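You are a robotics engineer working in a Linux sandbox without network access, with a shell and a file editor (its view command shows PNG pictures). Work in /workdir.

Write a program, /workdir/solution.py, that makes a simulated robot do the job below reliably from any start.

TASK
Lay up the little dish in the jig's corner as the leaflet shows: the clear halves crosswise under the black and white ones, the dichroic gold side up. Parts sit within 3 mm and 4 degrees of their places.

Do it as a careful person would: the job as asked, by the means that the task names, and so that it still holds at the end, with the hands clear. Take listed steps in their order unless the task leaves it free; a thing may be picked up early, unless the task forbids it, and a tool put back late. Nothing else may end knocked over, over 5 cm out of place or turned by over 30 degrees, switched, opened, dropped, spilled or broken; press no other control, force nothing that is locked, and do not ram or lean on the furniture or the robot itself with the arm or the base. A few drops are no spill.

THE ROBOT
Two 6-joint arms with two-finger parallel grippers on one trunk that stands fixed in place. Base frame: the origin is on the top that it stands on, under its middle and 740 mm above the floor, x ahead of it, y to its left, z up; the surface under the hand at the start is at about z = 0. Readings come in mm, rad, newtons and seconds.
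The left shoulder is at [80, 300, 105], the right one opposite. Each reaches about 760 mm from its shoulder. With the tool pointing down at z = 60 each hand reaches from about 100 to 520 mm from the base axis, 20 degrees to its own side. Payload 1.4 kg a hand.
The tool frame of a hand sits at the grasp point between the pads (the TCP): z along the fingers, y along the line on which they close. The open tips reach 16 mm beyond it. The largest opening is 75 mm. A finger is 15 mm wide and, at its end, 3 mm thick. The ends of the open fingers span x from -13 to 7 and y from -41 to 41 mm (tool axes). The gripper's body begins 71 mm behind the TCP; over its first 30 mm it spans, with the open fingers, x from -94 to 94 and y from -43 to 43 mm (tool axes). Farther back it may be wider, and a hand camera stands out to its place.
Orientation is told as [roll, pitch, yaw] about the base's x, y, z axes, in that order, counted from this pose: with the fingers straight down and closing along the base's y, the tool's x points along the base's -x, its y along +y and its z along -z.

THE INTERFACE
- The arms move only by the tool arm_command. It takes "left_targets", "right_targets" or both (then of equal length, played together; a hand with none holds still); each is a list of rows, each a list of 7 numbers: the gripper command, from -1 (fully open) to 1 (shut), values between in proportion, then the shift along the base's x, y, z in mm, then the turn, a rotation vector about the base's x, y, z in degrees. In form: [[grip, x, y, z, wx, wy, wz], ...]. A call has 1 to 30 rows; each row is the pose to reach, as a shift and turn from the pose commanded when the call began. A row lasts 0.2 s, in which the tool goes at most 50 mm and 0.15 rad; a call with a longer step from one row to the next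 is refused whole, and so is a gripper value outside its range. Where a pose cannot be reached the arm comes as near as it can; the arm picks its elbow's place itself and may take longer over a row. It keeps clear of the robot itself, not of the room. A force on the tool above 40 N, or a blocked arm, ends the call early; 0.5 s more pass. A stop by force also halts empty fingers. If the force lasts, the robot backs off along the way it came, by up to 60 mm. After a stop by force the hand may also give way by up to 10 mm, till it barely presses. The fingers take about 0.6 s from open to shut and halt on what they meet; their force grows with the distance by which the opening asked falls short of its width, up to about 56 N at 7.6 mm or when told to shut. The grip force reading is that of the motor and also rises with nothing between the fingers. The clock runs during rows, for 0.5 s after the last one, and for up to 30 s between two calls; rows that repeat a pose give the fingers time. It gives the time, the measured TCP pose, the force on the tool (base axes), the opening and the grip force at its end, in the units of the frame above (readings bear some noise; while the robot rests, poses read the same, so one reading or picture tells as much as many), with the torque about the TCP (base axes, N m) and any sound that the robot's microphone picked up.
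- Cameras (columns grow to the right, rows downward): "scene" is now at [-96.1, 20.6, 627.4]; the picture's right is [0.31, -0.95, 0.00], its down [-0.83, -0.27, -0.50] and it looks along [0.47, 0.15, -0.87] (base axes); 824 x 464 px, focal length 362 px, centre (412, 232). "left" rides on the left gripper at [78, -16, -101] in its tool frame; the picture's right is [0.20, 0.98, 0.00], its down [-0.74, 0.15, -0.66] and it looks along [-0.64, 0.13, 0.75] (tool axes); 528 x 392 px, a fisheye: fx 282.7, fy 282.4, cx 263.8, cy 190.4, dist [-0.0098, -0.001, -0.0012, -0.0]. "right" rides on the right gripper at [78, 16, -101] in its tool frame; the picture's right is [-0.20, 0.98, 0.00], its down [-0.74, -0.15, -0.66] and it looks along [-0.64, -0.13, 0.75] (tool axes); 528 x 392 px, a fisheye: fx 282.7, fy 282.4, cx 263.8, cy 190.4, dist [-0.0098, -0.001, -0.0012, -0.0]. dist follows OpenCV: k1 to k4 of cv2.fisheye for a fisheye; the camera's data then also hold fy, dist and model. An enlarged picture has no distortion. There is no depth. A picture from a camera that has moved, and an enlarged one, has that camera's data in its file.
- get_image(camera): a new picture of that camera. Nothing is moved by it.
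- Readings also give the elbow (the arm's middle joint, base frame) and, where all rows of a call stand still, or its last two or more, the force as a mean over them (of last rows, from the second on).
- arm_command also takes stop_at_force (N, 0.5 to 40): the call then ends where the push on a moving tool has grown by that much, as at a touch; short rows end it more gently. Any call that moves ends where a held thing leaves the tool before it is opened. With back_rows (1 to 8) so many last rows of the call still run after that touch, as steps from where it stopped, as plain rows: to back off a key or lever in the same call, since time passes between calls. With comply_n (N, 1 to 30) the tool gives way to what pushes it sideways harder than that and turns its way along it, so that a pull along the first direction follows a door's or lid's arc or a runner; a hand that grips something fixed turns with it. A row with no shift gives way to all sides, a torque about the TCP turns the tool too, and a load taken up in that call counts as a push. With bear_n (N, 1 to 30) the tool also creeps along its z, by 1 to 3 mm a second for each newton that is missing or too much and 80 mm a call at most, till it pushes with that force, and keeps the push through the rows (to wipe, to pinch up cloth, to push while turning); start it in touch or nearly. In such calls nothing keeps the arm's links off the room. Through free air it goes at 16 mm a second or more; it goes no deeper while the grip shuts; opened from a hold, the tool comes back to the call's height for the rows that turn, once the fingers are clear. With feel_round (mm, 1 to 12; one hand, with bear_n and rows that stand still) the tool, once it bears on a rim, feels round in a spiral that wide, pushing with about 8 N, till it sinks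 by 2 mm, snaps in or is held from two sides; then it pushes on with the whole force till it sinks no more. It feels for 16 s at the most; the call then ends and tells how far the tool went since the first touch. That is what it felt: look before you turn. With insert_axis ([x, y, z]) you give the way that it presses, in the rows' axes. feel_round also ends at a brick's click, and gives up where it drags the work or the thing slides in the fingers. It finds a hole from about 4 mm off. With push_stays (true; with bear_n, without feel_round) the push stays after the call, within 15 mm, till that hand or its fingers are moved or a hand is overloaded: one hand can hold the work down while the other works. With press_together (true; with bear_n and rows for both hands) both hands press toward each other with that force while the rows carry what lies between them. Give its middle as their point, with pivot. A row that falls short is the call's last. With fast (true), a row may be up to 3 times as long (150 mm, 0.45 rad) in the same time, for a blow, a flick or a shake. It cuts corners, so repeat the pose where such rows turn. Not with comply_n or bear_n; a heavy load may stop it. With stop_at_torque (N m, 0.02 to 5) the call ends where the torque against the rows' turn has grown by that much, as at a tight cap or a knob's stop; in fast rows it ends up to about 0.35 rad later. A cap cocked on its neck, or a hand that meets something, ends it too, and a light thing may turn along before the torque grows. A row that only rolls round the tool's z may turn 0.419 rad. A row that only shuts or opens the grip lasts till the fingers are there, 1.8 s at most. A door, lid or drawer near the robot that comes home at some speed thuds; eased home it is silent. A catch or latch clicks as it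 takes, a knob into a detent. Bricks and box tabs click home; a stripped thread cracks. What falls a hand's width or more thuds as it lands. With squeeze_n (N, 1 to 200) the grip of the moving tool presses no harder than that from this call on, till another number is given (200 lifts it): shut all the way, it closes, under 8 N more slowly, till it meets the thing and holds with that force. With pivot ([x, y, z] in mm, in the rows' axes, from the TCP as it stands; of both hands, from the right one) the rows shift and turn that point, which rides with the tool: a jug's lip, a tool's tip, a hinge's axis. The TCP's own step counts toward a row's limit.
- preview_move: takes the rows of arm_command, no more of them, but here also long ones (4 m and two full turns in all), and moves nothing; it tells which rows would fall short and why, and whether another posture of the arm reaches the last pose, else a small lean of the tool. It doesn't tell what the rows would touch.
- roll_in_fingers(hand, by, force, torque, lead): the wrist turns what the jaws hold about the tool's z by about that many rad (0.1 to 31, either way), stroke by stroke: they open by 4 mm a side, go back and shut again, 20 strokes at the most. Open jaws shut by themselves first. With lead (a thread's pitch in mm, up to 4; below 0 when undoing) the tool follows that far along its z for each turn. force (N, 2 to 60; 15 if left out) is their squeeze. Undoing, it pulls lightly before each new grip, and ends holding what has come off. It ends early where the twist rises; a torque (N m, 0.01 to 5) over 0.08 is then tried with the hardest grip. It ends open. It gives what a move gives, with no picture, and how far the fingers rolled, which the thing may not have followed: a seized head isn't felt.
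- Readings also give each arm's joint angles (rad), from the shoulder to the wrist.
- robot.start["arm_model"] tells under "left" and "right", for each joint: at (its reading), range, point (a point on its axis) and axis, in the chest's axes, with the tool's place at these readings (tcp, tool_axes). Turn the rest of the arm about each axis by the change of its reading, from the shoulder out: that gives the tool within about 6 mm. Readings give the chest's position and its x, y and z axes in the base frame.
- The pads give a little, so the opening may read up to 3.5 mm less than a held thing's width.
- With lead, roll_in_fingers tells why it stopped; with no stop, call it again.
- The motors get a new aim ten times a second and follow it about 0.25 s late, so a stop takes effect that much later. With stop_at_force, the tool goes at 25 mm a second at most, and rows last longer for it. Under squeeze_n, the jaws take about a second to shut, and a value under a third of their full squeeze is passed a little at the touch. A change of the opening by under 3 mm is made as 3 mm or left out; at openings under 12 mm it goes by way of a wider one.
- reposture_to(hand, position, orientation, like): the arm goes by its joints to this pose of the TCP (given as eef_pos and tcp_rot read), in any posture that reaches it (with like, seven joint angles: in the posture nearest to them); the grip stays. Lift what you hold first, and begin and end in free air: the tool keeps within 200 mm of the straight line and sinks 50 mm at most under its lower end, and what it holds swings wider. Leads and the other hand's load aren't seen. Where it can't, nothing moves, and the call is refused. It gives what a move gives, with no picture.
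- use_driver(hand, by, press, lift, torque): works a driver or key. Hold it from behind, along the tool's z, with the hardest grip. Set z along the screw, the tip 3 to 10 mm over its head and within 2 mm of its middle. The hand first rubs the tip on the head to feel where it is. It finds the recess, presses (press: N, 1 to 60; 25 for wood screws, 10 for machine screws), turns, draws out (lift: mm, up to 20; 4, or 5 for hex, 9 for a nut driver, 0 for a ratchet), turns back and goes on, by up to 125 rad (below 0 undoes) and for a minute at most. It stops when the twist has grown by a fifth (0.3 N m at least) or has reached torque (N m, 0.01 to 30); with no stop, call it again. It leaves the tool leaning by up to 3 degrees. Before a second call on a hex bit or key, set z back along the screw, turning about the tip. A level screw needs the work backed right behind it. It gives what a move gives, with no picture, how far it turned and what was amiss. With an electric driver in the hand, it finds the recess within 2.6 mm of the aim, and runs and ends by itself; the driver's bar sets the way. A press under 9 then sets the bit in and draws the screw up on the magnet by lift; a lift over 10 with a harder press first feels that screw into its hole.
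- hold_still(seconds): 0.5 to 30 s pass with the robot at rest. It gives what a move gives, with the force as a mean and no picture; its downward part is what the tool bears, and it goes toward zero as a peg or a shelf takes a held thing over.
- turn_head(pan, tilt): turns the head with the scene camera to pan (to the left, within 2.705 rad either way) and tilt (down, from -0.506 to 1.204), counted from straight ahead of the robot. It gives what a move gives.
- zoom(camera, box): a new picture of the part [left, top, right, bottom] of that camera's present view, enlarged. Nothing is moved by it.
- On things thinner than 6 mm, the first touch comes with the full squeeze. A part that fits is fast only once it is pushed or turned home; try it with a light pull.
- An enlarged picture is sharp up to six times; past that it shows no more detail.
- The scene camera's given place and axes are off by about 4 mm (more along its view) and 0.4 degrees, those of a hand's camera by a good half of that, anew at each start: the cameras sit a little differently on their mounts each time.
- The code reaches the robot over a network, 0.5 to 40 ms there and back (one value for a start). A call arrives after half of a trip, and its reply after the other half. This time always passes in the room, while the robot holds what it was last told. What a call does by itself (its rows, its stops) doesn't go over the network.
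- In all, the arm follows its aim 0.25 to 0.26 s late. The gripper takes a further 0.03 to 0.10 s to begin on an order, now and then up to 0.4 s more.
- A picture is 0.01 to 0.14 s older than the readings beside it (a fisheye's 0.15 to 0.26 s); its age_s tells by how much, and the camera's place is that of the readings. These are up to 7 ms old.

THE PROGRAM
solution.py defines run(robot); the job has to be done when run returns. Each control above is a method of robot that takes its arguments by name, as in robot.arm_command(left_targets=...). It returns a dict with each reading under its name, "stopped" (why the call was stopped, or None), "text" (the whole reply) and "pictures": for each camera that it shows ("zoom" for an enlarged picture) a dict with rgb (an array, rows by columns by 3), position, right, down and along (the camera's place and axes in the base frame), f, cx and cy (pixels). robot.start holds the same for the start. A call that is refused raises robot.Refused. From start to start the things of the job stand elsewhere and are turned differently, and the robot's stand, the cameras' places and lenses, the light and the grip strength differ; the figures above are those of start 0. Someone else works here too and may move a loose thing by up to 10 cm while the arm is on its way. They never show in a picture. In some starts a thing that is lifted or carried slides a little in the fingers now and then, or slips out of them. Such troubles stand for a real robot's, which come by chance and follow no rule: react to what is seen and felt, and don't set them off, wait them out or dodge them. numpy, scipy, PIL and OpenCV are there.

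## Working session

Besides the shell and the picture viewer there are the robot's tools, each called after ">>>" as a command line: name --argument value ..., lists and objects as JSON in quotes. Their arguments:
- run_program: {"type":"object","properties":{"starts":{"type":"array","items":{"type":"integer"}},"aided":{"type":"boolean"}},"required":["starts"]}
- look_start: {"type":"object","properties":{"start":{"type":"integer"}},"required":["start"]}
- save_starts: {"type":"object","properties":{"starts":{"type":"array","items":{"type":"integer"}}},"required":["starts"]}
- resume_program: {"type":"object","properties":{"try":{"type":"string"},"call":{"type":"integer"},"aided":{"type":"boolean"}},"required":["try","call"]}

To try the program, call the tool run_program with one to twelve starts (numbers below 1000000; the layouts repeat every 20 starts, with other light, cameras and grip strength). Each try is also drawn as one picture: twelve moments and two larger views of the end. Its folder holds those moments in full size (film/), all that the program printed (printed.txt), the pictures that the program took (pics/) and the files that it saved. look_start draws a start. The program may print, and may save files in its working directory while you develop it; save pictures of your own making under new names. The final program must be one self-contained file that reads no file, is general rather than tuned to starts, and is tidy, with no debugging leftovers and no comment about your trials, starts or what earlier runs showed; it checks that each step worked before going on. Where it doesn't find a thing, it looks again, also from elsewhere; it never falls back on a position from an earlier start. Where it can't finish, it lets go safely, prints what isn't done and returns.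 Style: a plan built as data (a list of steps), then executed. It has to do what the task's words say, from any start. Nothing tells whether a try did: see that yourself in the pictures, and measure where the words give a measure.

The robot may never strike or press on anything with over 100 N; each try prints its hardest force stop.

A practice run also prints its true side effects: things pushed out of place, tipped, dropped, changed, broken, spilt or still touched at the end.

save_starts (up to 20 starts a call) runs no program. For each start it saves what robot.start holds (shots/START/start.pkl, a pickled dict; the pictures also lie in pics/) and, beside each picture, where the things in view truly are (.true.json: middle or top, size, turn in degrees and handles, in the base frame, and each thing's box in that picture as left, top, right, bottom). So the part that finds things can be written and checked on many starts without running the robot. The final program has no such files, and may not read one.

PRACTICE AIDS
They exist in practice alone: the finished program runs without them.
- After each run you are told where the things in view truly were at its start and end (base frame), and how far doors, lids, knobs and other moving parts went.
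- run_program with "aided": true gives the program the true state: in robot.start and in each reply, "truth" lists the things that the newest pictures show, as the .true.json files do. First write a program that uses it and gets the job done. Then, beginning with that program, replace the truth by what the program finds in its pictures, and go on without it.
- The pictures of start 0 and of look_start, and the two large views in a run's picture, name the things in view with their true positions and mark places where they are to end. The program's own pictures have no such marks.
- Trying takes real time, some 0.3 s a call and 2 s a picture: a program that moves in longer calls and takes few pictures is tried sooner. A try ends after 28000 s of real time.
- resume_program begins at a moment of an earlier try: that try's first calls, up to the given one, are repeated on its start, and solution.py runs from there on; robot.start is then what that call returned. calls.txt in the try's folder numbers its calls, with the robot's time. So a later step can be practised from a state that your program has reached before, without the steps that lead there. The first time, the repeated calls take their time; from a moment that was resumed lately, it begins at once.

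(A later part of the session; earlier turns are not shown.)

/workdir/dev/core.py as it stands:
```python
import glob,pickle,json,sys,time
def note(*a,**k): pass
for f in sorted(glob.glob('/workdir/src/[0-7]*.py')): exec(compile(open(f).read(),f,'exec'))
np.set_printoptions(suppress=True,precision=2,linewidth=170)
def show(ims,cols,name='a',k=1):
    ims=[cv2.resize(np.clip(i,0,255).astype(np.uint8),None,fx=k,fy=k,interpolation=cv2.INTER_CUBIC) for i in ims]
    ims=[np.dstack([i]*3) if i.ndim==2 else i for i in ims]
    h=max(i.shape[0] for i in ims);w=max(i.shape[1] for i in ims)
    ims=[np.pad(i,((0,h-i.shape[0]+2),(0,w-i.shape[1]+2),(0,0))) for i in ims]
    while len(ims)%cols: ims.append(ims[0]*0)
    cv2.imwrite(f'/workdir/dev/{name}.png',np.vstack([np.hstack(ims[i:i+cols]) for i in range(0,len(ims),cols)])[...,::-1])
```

View /workdir/dev/a.png

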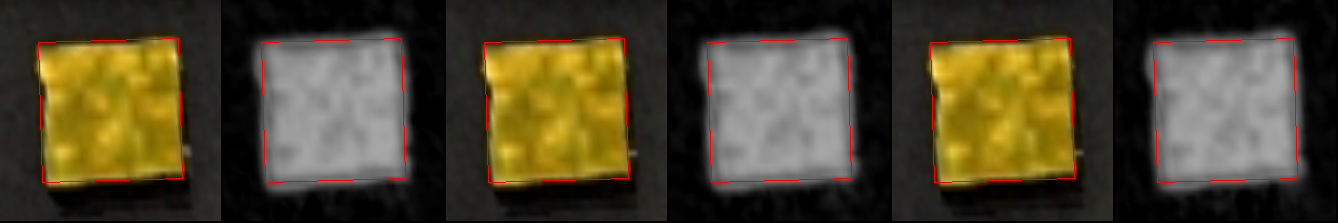

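```bash
cd /workdir && wc -l src/* && cat src/50_pieces.py
```

```text
    15 src/00_head.py
   222 src/10_geometry.py
   122 src/20_fixtures.py
   107 src/25_survey.py
    66 src/30_kinematics.py
   245 src/40_arm.py
   305 src/50_pieces.py
   236 src/55_bench.py
   413 src/60_work.py
   183 src/70_job.py
  1914 total
# ---------------------------------------------------------------- the pieces and how they look

NEUTRAL = np.array([1.30, 1.116, 0.69], np.float32)  # grey, in units of the blue table's colour
GRAIN = 0.7  # mm between the samples across a piece's edge
SLOPES = np.array(sorted(product(np.sinh(np.linspace(-2.4, 2.4, 41)) / 7, repeat=2), key=lambda s: np.hypot(*s)))


def slab(size, grow=0.0):
    """The corners of a box that stands on its frame's x-y plane."""
    x, y = size[0] / 2 + grow, size[1] / 2 + grow
    return box_corners((-x, x), (-y, y), (0, size[2]))


def footprint(length, width, spacing=5.0):
    """Points that cover a rectangle."""
    return box_corners(*(np.linspace(-v / 2, v / 2, int(v / spacing) + 2) for v in (length, width)), (0,))


def tilt_of(T):
    return np.degrees(np.arccos(min(1.0, abs(T[2, 2]))))


def level_of(T, points):
    """The heights of a pose's x-y plane at points."""
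    return T[2, 3] - (points[..., :2] - T[:2, 3]) @ T[:2, 2] / T[2, 2]


def height_map(blocks, points, grow=0.0):
    """The height of the uppermost block at each point or within grow of it; the table is at zero."""
    heights, xy = np.zeros(points.shape[:-1]), points.reshape(-1, 3)[:, :2]
    (x, y), radius = xy.mean(0), norm(np.ptp(xy, axis=0)) + 2 * grow
    for where, size in blocks:
        if np.hypot(where[0, 3] - x, where[1, 3] - y) > radius + (size[0] + size[1]) / 2:
            continue
        top = level_of(where, points) + size[2]
        local = carry(inverse(where), np.concatenate([points[..., :2], top[..., None]], -1))
        heights = np.maximum(heights, top * (np.abs(local[..., :2]) < np.array(size[:2]) / 2 + grow).all(-1))
    return heights


@dataclass(frozen=True)
class Kind:
    """A sort of piece, lying one way up. Its frame has the origin in the middle of the underside and x along its length."""
    name: str
    size: tuple
    stuff: str
    overturn: int = 0  # degrees about y from the right way up

    @property
    def is_half(self):
        return self.size[0] > 75

    @property
    def is_round(self):
        return self.stuff == "turquoise" and self.overturn != 90

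    @property
    def period(self):
        """After how many degrees of turn it looks the same."""
        return 30 if self.is_round else 360 if self.overturn == 90 else 90 if self.size[0] == self.size[1] else 180

    @property
    def shape(self):
        """The corners of the part whose outline shows best."""
        length, width, height = self.size
        if self.stuff == "turquoise":  # a dome on a low foot
            rings = [(-4.5, 0.9)] + [(7 * np.sin(a) - 2.5, np.cos(a)) for a in np.linspace(0, 1.35, 6)]
            dome = [p[:3] for z, share in rings for p in around((0, 0, z), share * width / 2, 16)]
            return carry(nudge([0, 0, height / 2, 0, self.overturn, 0]), dome)
        heights = {"black": (0, 1), "clear": (0.5,)}.get(self.stuff, (1,))
        return box_corners((-length / 2, length / 2), (-width / 2, width / 2), np.multiply(heights, height))

    @property
    def sole(self):
        """Points of the underside, but for a rim as wide as a measured place may be off."""
        return footprint(*np.subtract(self.size[:2], 7 if self.is_half else 4), 4)

    @property
    def grips(self):
        """The ways to take it by its edges: the shift along it, the turn of the closing line from across it, the width."""
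        length, width, _ = self.size
        shifts = (0, 15, -15, 30, -30) if self.is_half else (0, 10, -10) if length > 35 else (0, 3, -3)
        return [(shift, 0, width) for shift in shifts] + [(0, 90, length)] * (self.period == 180 and not self.is_half)

    def ribs_under(self, T):
        """The ribs that bear it where it was laid out on a rest."""
        length, width, _ = self.size
        spots, size = (((-30, 30), (8, 30)) if self.is_half else ((-13, 13), (6, 16)) if length > 35
                       else ((0,), (0.65 * length, 0.65 * width)))
        return [(flat(*T[:2, 3], yaw_of(T), MAT_TOP) @ flat(x, 0), (*size, RIB_TOP - MAT_TOP)) for x in spots]

    def shares_sides(self, T, other):
        """Whether it would show much the same sides at both poses."""
        x, y = np.abs(inverse(other) @ T)[:2, 3]
        return y < 10 and (x < 60 and abs(wrap(yaw_of(T) - yaw_of(other), 180)) < 6 if self.is_half else x < 10)

    def settled(self, blocks, x, y, yaw):
        """The pose in which it comes to rest on the blocks: the one that leaves its middle lowest."""
        whole, slopes = (footprint(2, 2), SLOPES[:1]) if self.stuff == "turquoise" else (self.sole, SLOPES)
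        slope = np.zeros(2)
        for _ in range(2):
            points = whole / np.hypot(1, [*slope, 0])
            heights = (height_map(blocks, carry(flat(x, y, yaw), points)) - slopes @ points[:, :2].T).max(1).round(1)
            slope = slopes[heights.argmin()]
            if norm(slope) < 0.15:
                break
        return flat(x, y, yaw, heights.min()) @ pose(turn(np.arctan([slope[1], -slope[0], 0])))


def brightness(view):
    return np.log(blur(2 * view.rgb[..., 0] + view.rgb[..., 1], 0.6) + 15)


class Sight:
    """What a view shows of one kind of piece: an image that rises inward across the piece's outline."""

    def __init__(self, view, kind, fixtures, others=(), blank=None):
        self.kind, self.view, self.blank = kind, view, blank if kind.stuff == "clear" else None
        table = blueness(blur(view.rgb, 2)) > 0.07
        light = np.median(view.rgb[table], 0) * NEUTRAL if table.sum() > 200 else view.rgb.mean()
        r, g, b = np.moveaxis(blur(view.rgb, 0.6) / light, 2, 0)
        wooden = view.covered([carry(f.pose, box_corners(*zip(f.low[0], f.high[0]))) for f in fixtures], 5)
        grey, pale, gold, green = (r + g + b) / 3, np.minimum(r, b), (g - b) / (g + 0.15), (g - r) / (g + 0.15)
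        # The image, its rise at the outline, half the samples that the rise takes, and where the stuff may be.
        self.image, self.rise, self.way, self.stuff = {
            "clear": (brightness(view), 0.03, 2, grey > 0),
            "black": (-np.log(grey + 0.05), 0.2, 3, grey < 0.56),
            "white": (np.log(pale + 0.05), 0.13, 3, (pale > 0.7) & (r < 1.12 * b)),
            "gold": (gold, 0.25, 2, gold > np.where(wooden, 0.38, 0.15)),
            "turquoise": (green, 0.2, 3, green > 0.26)}[kind.stuff]
        self.span = 8.0 if kind.stuff == "clear" else 4.0 if kind.is_half else 1.0  # mm along the edge to average
        self.ground = table | wooden
        if kind.is_half:
            self.stuff |= view.covered([other.body() for other in others if not other.kind.is_half], 2)
        if kind.stuff == "clear":
            self._leave_out_clutter(fixtures, others)
        else:
            self.view = view.without(view.covered([other.body() for other in others if other.kind.stuff == kind.stuff], 1))

    def _leave_out_clutter(self, fixtures, others):
        """Clear glass is faint: takes away blank, a view of the empty jig, and masks all other edges."""
        view, blank = self.view, self.blank
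        if blank:
            spots = view.on_level(view.rays(np.dstack(np.indices(view.free.shape)[::-1])), PAPER_TOP)
            self.image = self.image - sample(brightness(blank), blank.pixels(spots))
        on_black = view.covered([other.body(-4)[1::2] for other in others if other.kind == BLACK and other.pose[2, 3] > FENCE_TOP], 0)
        if on_black.any():  # there the glass shows far more strongly, and so does the grain
            self.image = np.where(on_black, 0.3 * self.image + 0.7 * np.median(self.image[on_black]), self.image)
        scale = view.scale(min((f.centre for f in fixtures), key=lambda c: norm(c - view.pose[:3, 3])))
        kernel = np.ones((2 * int(scale) + 1,) * 2, np.uint8)
        steps = np.hypot(*np.gradient(blur(cv2.morphologyEx(self.image, cv2.MORPH_CLOSE, kernel), 0.4 * scale)))
        mask = cv2.dilate((steps * scale > 0.17).astype(np.uint8), kernel)
        rim = np.array(round_rectangle(*self.kind.shape[[0, -1]], self.kind.size[2] / 2))
        known = [(f.pose, f.edges if blank else np.vstack([f.edges, f.marks]), 3.5) for f in fixtures]
        shadows = [(f.pose, f.edges[f.edges[:, 2] < 1], 8) for f in fixtures]
        for where, edges, width in known + shadows + [(other.pose, rim, 3.5) for other in others if other.kind == self.kind]:
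            ends = np.stack([view.pixels(carry(where, edges[:, :3] + k * edges[:, 3:])) for k in (-1.5, 1.5)], 1)
            cv2.polylines(mask, list(np.clip(ends, -5000, 5000).round().astype(np.int32)), False, 1, int(width * scale))
        opaque = view.covered([other.body() for other in others if other.kind != self.kind], 4)
        self.view = view.without((mask > 0) | ~self.ground | (opaque & ~on_black))

    def _strength(self, v, way):
        """How much of an edge there is at each sample of rows that run inward; from one up it is beyond doubt."""
        def at(k):
            return np.roll(v, -k, 1)

        if self.kind.stuff != "clear":
            return (at(way) - at(-way)) / self.rise * np.sqrt(self.way / way)
        # Glass shows as a thin dark line or a slight, sharp step; a shadow's slope is neither.
        line = (at(2) + at(-2)) / 2 - v
        step = at(2) - at(-2) - np.maximum(at(5) - at(2), at(-2) - at(-5))
        return np.maximum(line, 0.7 * step) / self.rise

    def guesses(self, frame, radius, yaws):
        """Poses in the x-y plane of frame, within radius, whose sides have the most edges near them."""
        half = radius + np.hypot(*self.kind.size[:2]) / 2 + 6
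        (image, seen), (stuff, _) = (self.view.top_view(v.astype(np.float32), frame, (half, half), GRAIN) for v in (self.image, self.stuff))
        layers, n = np.dstack([image, seen, stuff]).astype(np.float32), len(image)
        cells = [int(round(v / GRAIN)) for v in self.kind.size[:2]]
        slack, span, scores = 2 if cells[1] > 20 else 1, int(self.span / GRAIN) * 2 + 1, []
        for yaw in yaws:
            M = cv2.getRotationMatrix2D((n // 2, n // 2), yaw, 1)
            image, seen, stuff = cv2.split(cv2.warpAffine(layers, M, (n, n)))
            total = 0
            for quarter in range(4):  # each side in turn, as the left one
                depth, length = cells[::-1] if quarter % 2 else cells
                free = cv2.blur(np.ascontiguousarray(np.rot90(seen, quarter)), (3, span)) > 0.7
                strength = self._strength(cv2.blur(np.ascontiguousarray(np.rot90(image, quarter)), (1, span)), self.way)
                votes = cv2.dilate(ramp(strength, 0.6, 1) * free, np.ones((1, 2 * slack + 1)))
                votes = cv2.blur(votes - 0.4 * free * (1 - votes), (1, length))
                total = total + np.rot90(np.roll(votes, depth // 2, 1), -quarter) * length / (2 * sum(cells))
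            total = blur(total.astype(np.float32), slack) - 2 * ramp(cv2.blur((1 - stuff) * seen, tuple(cells)), 0.4, 0.9)
            scores.append(cv2.warpAffine(total, M, (n, n), flags=cv2.WARP_INVERSE_MAP | cv2.INTER_LINEAR))
        outside = np.hypot(*grid(half, GRAIN, 0)) > radius
        apart, count = (14, 8) if self.kind == CLEAR and radius > 50 else (8, 4)  # shadows pass for its sides
        return [T for T, score in peaks(np.array(scores) - 9 * outside, yaws, frame, GRAIN, apart, count) if score > 0.05]

    def _within(self, T):
        """Pixels on the top of a piece at T."""
        px = self.view.pixels(carry(raised(T, 0.8 * self.kind.size[2]), 0.65 * footprint(*self.kind.size[:2], 3)))
        return px[self.view.shows(px)]

    def _across(self, T, reach, way):
        """Points of the outline at T, their inward normals, and pixels, edge strengths and visibility along those."""
        points, outward = outline(self.view, carry(T, self.kind.shape), spacing=2.5 if self.kind.is_half else 1.0)
        px, scale, n = self.view.pixels(points), self.view.scale(T[:3, 3]), int(reach / GRAIN) + 1
        offsets = np.arange(-n - 5, n + 6) * GRAIN * scale
        v = profiles(self.image, px, -outward, offsets, self.span * scale)
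        within = self._within(T)
        if self.kind.stuff != "clear" and len(within):  # only a rise to the piece's own level is its edge
            level = np.median(sample(self.image, within[None]))
            level = np.clip(v[:, n + 5:].max(1, keepdims=True), level - 4 * self.rise, level)  # gloss makes it uneven
            v = np.clip(v, level - 2.5 * self.rise, level)
        seen = profiles(self.view.free.astype(np.float32), px, -outward, offsets, self.span * scale) > 0.7
        seen &= self.view.shows(px)[:, None] | (np.abs(px - self.view.centre) < self.view.centre - 4).all(1)[:, None]
        seen &= np.roll(seen, 1, 1) & np.roll(seen, -1, 1)
        seen[:, :5] = seen[:, -5:] = False
        return points, px, -outward, offsets[5:-5], (self._strength(v, way) * seen)[:, 5:-5], seen[:, 5:-5]

    def fit(self, T, prior, reaches=(6, 4, 2.5, 1.5)):
        """The pose near T whose outline lies on the picture's edges; prior is the doubt about T in its own axes."""
        x = np.zeros(6)
        for reach in reaches:
            points, px, inward, offsets, strength, _ = self._across(T @ nudge(x), reach, 1)
            offset, _, height = strongest(np.minimum(strength, 1 + 0.2 * strength), offsets, offsets[-1])
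            points, found, ok = carry(inverse(T @ nudge(x)), points), px + offset[:, None] * inward, height > 0.7
            x = robust_fit(lambda v: ((self.view.pixels(carry(T @ nudge(v), points)) - found) * inward).sum(1)[ok],
                           prior, offsets[-1] / 6, x, 3)[0]
        return T @ nudge(x)

    def _glints(self, T):
        """Whether the lamps are mirrored in its middle, as they are in a dome and not in a flat face."""
        px = self.view.pixels(carry(raised(T, 4), footprint(9, 9, 0.4)))[None]
        red = sample(blur(self.view.rgb[..., 0], 0.25 * self.view.scale(T[:3, 3])), px)
        return np.max(red) - np.median(red) > 0.35 * np.median(sample(self.view.rgb[..., 1], px))

    def votes(self, T):
        """The shares of the outline that speak for and against a piece at T; the rest is hidden."""
        _, px, inward, offsets, strength, seen = self._across(T, 6, self.way)
        middle = len(offsets) // 2
        votes, seen = ramp(strength[:, middle - 1:middle + 2].max(1), 0.6, 1), seen[:, middle]
        around_it = (px + 1.3 * offsets[0] * inward)[seen]
        under_it = self.view.pixels(carry(T, self.kind.sole)) if self.kind == CLEAR else ()
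        for mask, spots in ((self.stuff, self._within(T)), (self.ground, around_it), (self.ground, under_it)):
            if len(spots) and sample(mask.astype(np.float32), spots[None]).mean() < 0.45:
                return 0.0, 1.0
        if self.kind.is_round and self.view.fisheye is None and self._glints(T) != (self.kind == PEBBLE):
            return 0.0, 1.0
        return (votes * seen).mean(), ((1 - votes) * seen).mean()

    def fit_resting(self, blocks, T):
        """Like fit, for a piece that lies on the blocks about where T is."""
        for _ in range(2):
            resting = self.kind.settled(blocks, *T[:2, 3], yaw_of(T))
            resting[:2, 3] = self.view.on_level(T[:3, 3] - self.view.pose[:3, 3], resting[2, 3])[:2]
            lean = 0.2 + min(tilt_of(resting) / 5, 3)
            T = self.fit(resting, spread(5, 5, lean / 2, lean, lean, 0.01 if self.kind.is_round else 6))
            if norm(gap(T, resting)[:2]) < 1.5 or tilt_of(resting) < 1:
                break
        return T

    def find(self, blocks, near, radius, turns):
        """Poses within radius and turns (degrees) of near in which the piece may lie, the likeliest first."""
        kind, starts, middle = self.kind, [], self.kind.shape[:, 2].mean()
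        spins = range(0, 360, 30) if kind.overturn == 90 and turns > 30 else (0,)  # a rounded outline hardly tells the yaw
        turns = 0 if kind.stuff == "turquoise" else min(turns, kind.period / 2)
        for guess in self.guesses(flat(*near[:2, 3], yaw_of(near), near[2, 3] + middle), radius, np.arange(-turns, turns + 1, 3.0)):
            ray, heights = guess[:3, 3] - self.view.pose[:3, 3], range(27, -1, -3)
            options = [kind.settled(blocks, *self.view.on_level(ray, z + middle)[:2], yaw_of(guess)) for z in heights]
            options = [raised(T, z - T[2, 3]) for T, z in zip(options, heights) if abs(T[2, 3] - z) <= 2]
            if kind.is_half:  # a leaning one has another outline than the guess
                options.append(self.fit(raised(guess, -middle), spread(10, 10, 6, 20, 20, 8), (14, 10, 7, 5, 3)))
            for T in options:
                if all(norm(gap(T, other)) > 3.5 for other in starts):
                    starts += [T @ flat(0, 0, spin) for spin in spins]
        found = [self.fit_resting(blocks, T) for T in starts]
        return sorted(found, key=lambda T: np.dot(self.votes(T), (-1, 0.5)) - 0.002 * T[2, 3] + 0.005 * tilt_of(T))


@dataclass(eq=False)
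class Piece:
    kind: Kind
    pose: np.ndarray = None

    def body(self, grow=0.0):
        return carry(self.pose, slab(self.kind.size, grow))

    @property
    def block(self):
        return self.pose, self.kind.size

    def lies_on(self, other):
        points = carry(self.pose, self.kind.sole)
        under = height_map([other.block], points)
        return (under > 0).any() and np.median((points[:, 2] - under)[under > 0]) > -1.6


CLEAR, BLACK, WHITE = (Kind(stuff + " half", (100, 50, 3), stuff) for stuff in ("clear", "black", "white"))
BROAD, SLIM = Kind("broad bar", (42, 12, 3), "gold"), Kind("slim bar", (42, 6, 3), "gold")
OBLONG, SQUARE = Kind("oblong", (27, 21, 3), "gold"), Kind("square", (14, 14, 3), "gold")
PEBBLE = Kind("pebble", (16, 16, 9), "turquoise")
# How a piece may lie after a fall. The gold ones are black below; a pebble may stay on its rim.
POSTURES = {kind.name: [kind] for kind in (CLEAR, BLACK, WHITE)}
POSTURES.update({kind.name: [kind, replace(kind, stuff="black", overturn=180)] for kind in (BROAD, SLIM, OBLONG, SQUARE)})
POSTURES[PEBBLE.name] = [PEBBLE, replace(PEBBLE, overturn=180), replace(PEBBLE, size=(9, 16, 16), overturn=90)]
```

```bash
cd /workdir && cat dev/t67.py && cat dev/t66.py && cat dev/data.py
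```

```text
exec(open('/workdir/dev/data.py').read())
run='029_start364';F=world(run);ims=[]
for shot in (187,195,205):
    v=anyview(run,shot);k=[k for t,k in notes(run) if t=='confirm' and k['shot']==shot and k['name']=='square'][0];T=k['pose']
    s=Sight(v,SQUARE,F);J=F[0].pose
    print(shot,'scale',v.scale(T[:3,3]).round(2),'yaw',wrap(yaw_of(T)-yaw_of(J),90).round(2),[wrap(yaw_of(s.fit(T@flat(0,0,a),spread(5,5,.1,.2,.2,6)))-yaw_of(J),90).round(1) for a in(-6,-3,0,3,6)])
    U=flat(*T[:2,3],yaw_of(J),T[2,3]+3)
    for im in (v.rgb*1.5,s.image*200):
        t=v.top_view(im.astype(np.float32),U,(11,11),.1)[0];t=np.clip(t if t.ndim==3 else np.dstack([t]*3),0,255).astype(np.uint8).copy()
        c=carry(inverse(U)@T,SQUARE.shape)[[0,1,3,2],:2]*10+110;cv2.polylines(t,[c.round().astype(np.int32)],True,(255,0,0),1);ims.append(t[::-1])
show(ims,6)
print([x for x in truth(run,205) if 'square' in x['name']])
exec(open('/workdir/dev/data.py').read())
Y0={**dict.fromkeys((0,3,10,11),200),17:150,19:150,4:100,**dict.fromkeys((1,6,8,9,14,18),50),**dict.fromkeys((2,5,12,15),0),**dict.fromkeys((7,13,16),-200)}
TG={'bro':[(376,25)],'sli':[(302,25)],'obl':[(349,25)],'squ':[(322,25)],'peb':[(365,-25),(315,-25)]}
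rows=[]
for run in sorted(os.path.basename(p) for b in sys.argv[1:] for p in glob.glob(f'/workdir/runs/{b}_*')):
    N=notes(run);st=[k for t,k in N if t=='state'][-1]['errors']
    if len(st)<10: continue
    lay=int(run.split('start')[1])%20;off=np.array([-50*(lay in(6,14)),Y0[lay]]);tr=[k for t,k in N if t=='truth'][-1]['things']
    for i,(n,a,b,yaw) in enumerate(st[4:]):
        tg=np.array(TG[n][-1 if i==5 else 0])+off
        x=min(tr,key=lambda x:norm(x['centre'][:2]-tg)+99*(kind_of(x['name']) is None or kind_of(x['name']).name[:3]!=n))
        rows.append((i,*(x['centre'][:2]-tg),-b-.4,-a-.4,lay))
R=np.array(rows);print(len(R),x)
for i in range(6):
    r=R[R[:,0]==i];print(i,'truth mean',r[:,1:3].mean(0),'sd',r[:,1:3].std(0),'max',norm(r[:,1:3]).max().round(1),'| meas-truth',(r[:,3:5]-r[:,1:3]).mean(0),(r[:,3:5]-r[:,1:3]).std(0))
print(np.percentile(norm(R[:,1:3]),[50,90,97,100]),np.percentile(norm(R[:,3:5]-R[:,1:3]),[50,90,97,100]))
for y in (200,50,0,-200):
    r=R[[Y0[int(l)]==y for l in R[:,5]]];print(y,len(r),r[:,1:3].mean(0),(r[:,3:5]-r[:,1:3]).mean(0))
exec(open('/workdir/dev/core.py').read())
import os,functools
@functools.lru_cache(None)
def notes(run): return pickle.load(open(glob.glob(f'/workdir/runs/{run}')[0]+'/notes.pkl','rb'))
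@functools.lru_cache(None)
def files(run): return sorted([f for f in glob.glob(f'/workdir/runs/{run}/pics/*.png') if not os.path.basename(f).startswith('000')],key=lambda f:int(os.path.basename(f).split('_')[0]))
def picture(run,shot):
    f=files(run)[shot-1];d=json.load(open(f[:-4]+'.json'));d['rgb']=cv2.imread(f)[...,::-1].copy();return d
def looks(run): return {k['shot']:k for t,k in notes(run) if t=='look'}
def truth(run,shot): return ([k['things'] for t,k in notes(run) if t=='truth' and k['shot']==shot]+[[]])[0]
def handview(run,shot):
    k=looks(run)[shot];v=View(picture(run,shot));v.pose=k['tips']@k['mount'];v.k=k
    parts=[PALM]+[finger(k['opening'],side,sec) for side in(-1,1) for sec in(FINGER[:2],FINGER[1:])]
    return v.without(v.covered([carry(k['tips'],p) for p in parts],4))
def label(im,t):
    im=np.clip(im*(170/np.percentile(im,85)),0,255).astype(np.uint8).copy();cv2.putText(im,str(t),(5,20),0,.6,(255,255,0),2);return im
def tpose(x): 
    T=flat(*x['centre'][:2],x['yaw']+(90 if x['size'][1]>x['size'][0] else 0),x['foot_top_z'][0]);return T
def true_frame(run,F,kind):
    """maps the true base frame to mine, by way of a fixture"""
    if kind=='jig':
        J=F;x0=min((390,340),key=lambda v:abs(v-J[0,3]));y0=round(J[1,3]/50)*50
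        return J@inverse(flat(x0,y0,-90))
    rs=[x for t,k in notes(run) if t=='truth' for x in k['things'] if 'rest' in x['name'] and norm(np.array(x['centre'][:2])-F[:2,3])<30]
    return pose(position=(*(F[:2,3]-rs[0]['centre'][:2]),0)) if rs else np.eye(4)
def reg(run,shot,J,kind='jig'):
    fx=Fixture(kind,JIG_BOXES,J,JIG_MARKS) if kind=='jig' else Fixture(kind,REST_BOXES,J)
    v=View(picture(run,shot));x,c,n,sh=fx.match(v,lambda y:inverse(J)@moved(v.pose,y),spread([4]*3,[.4]*3),(8,4,3,3),1.6);v.pose=moved(v.pose,x);return v
KINDS={'clear':CLEAR,'black':BLACK,'white':WHITE,'broad':BROAD,'slim':SLIM,'oblong':OBLONG,'square':SQUARE,'pebble':PEBBLE}
def kind_of(name): return next((v for k,v in KINDS.items() if k in name and 'rest' not in name),None)
def fixtures(run):
    F=[]
    for t,k in notes(run):
        if t=='fixture' and k['count']>80 and k['share']>.2:
            if k['name']=='jig': F.append(Fixture('jig',JIG_BOXES,flat(*k['at'],k['yaw'])@flat(-58.95,58.95),JIG_MARKS))
            else: F.append(Fixture('rest',REST_BOXES,flat(*k['at'],k['yaw'])))
    out=[]
    for f in F:
        if all(norm(f.centre-g.centre)>100 for g in out): out.append(f)
    return out[:3]
def err(T,U,kind):
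    return np.r_[T[:3,3]-U[:3,3],0 if kind.is_round else wrap(yaw_of(T)-yaw_of(U),kind.period),tilt_of(T)]
@functools.lru_cache(None)
def world(run):
    F=fixtures(run);things=[x for t,k in notes(run) if t=='truth' for x in k['things']]
    for f in F[1:]:
        G=true_frame(run,f.pose,'rest');seen={}
        for x in things:
            kd=kind_of(x['name'])
            if kd and x['foot_top_z'][0]==19 and x['tilt']==0 and f.distance(np.array(x['centre']))<0:
                same=seen.setdefault(kd,[])
                if len(same)<(2 if kd in(CLEAR,PEBBLE) else 1) and all(norm(T[:2,3]-(G@tpose(x))[:2,3])>40 for T in same): same.append(G@tpose(x))
        f.ribs=[(inverse(f.pose)@w,s) for kd,Ts in seen.items() for T in Ts for w,s in kd.ribs_under(T)]
    return F
def blank_of(run):
    k=[k for t,k in notes(run) if t=='first' and k['name']=='jig']
    return reg(run,k[0]['shot'] if k else 4,world(run)[0].pose)
def truth_pose(x,G):
    kd=kind_of(x['name']);T=G@tpose(x);T[2,3]=sum(x['foot_top_z'])/2-kd.size[2]/2;return T
def anyview(run,shot):
    if shot in looks(run): return handview(run,shot)
    v=View(picture(run,shot));jv=[k for t,k in notes(run) if t=='jig_view' and k['shot']==shot]
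    if jv: v.pose=jv[0]['pose']
    return v
def enhanced(v,T,half=(85,60),g=.5):
    im,seen=v.top_view(np.log(v.rgb[...,0]+6),T,half,g);return (np.clip(128+(blur(im,.7)-blur(im,10))*900,0,255)*(.5+.5*seen))[::-1]
```

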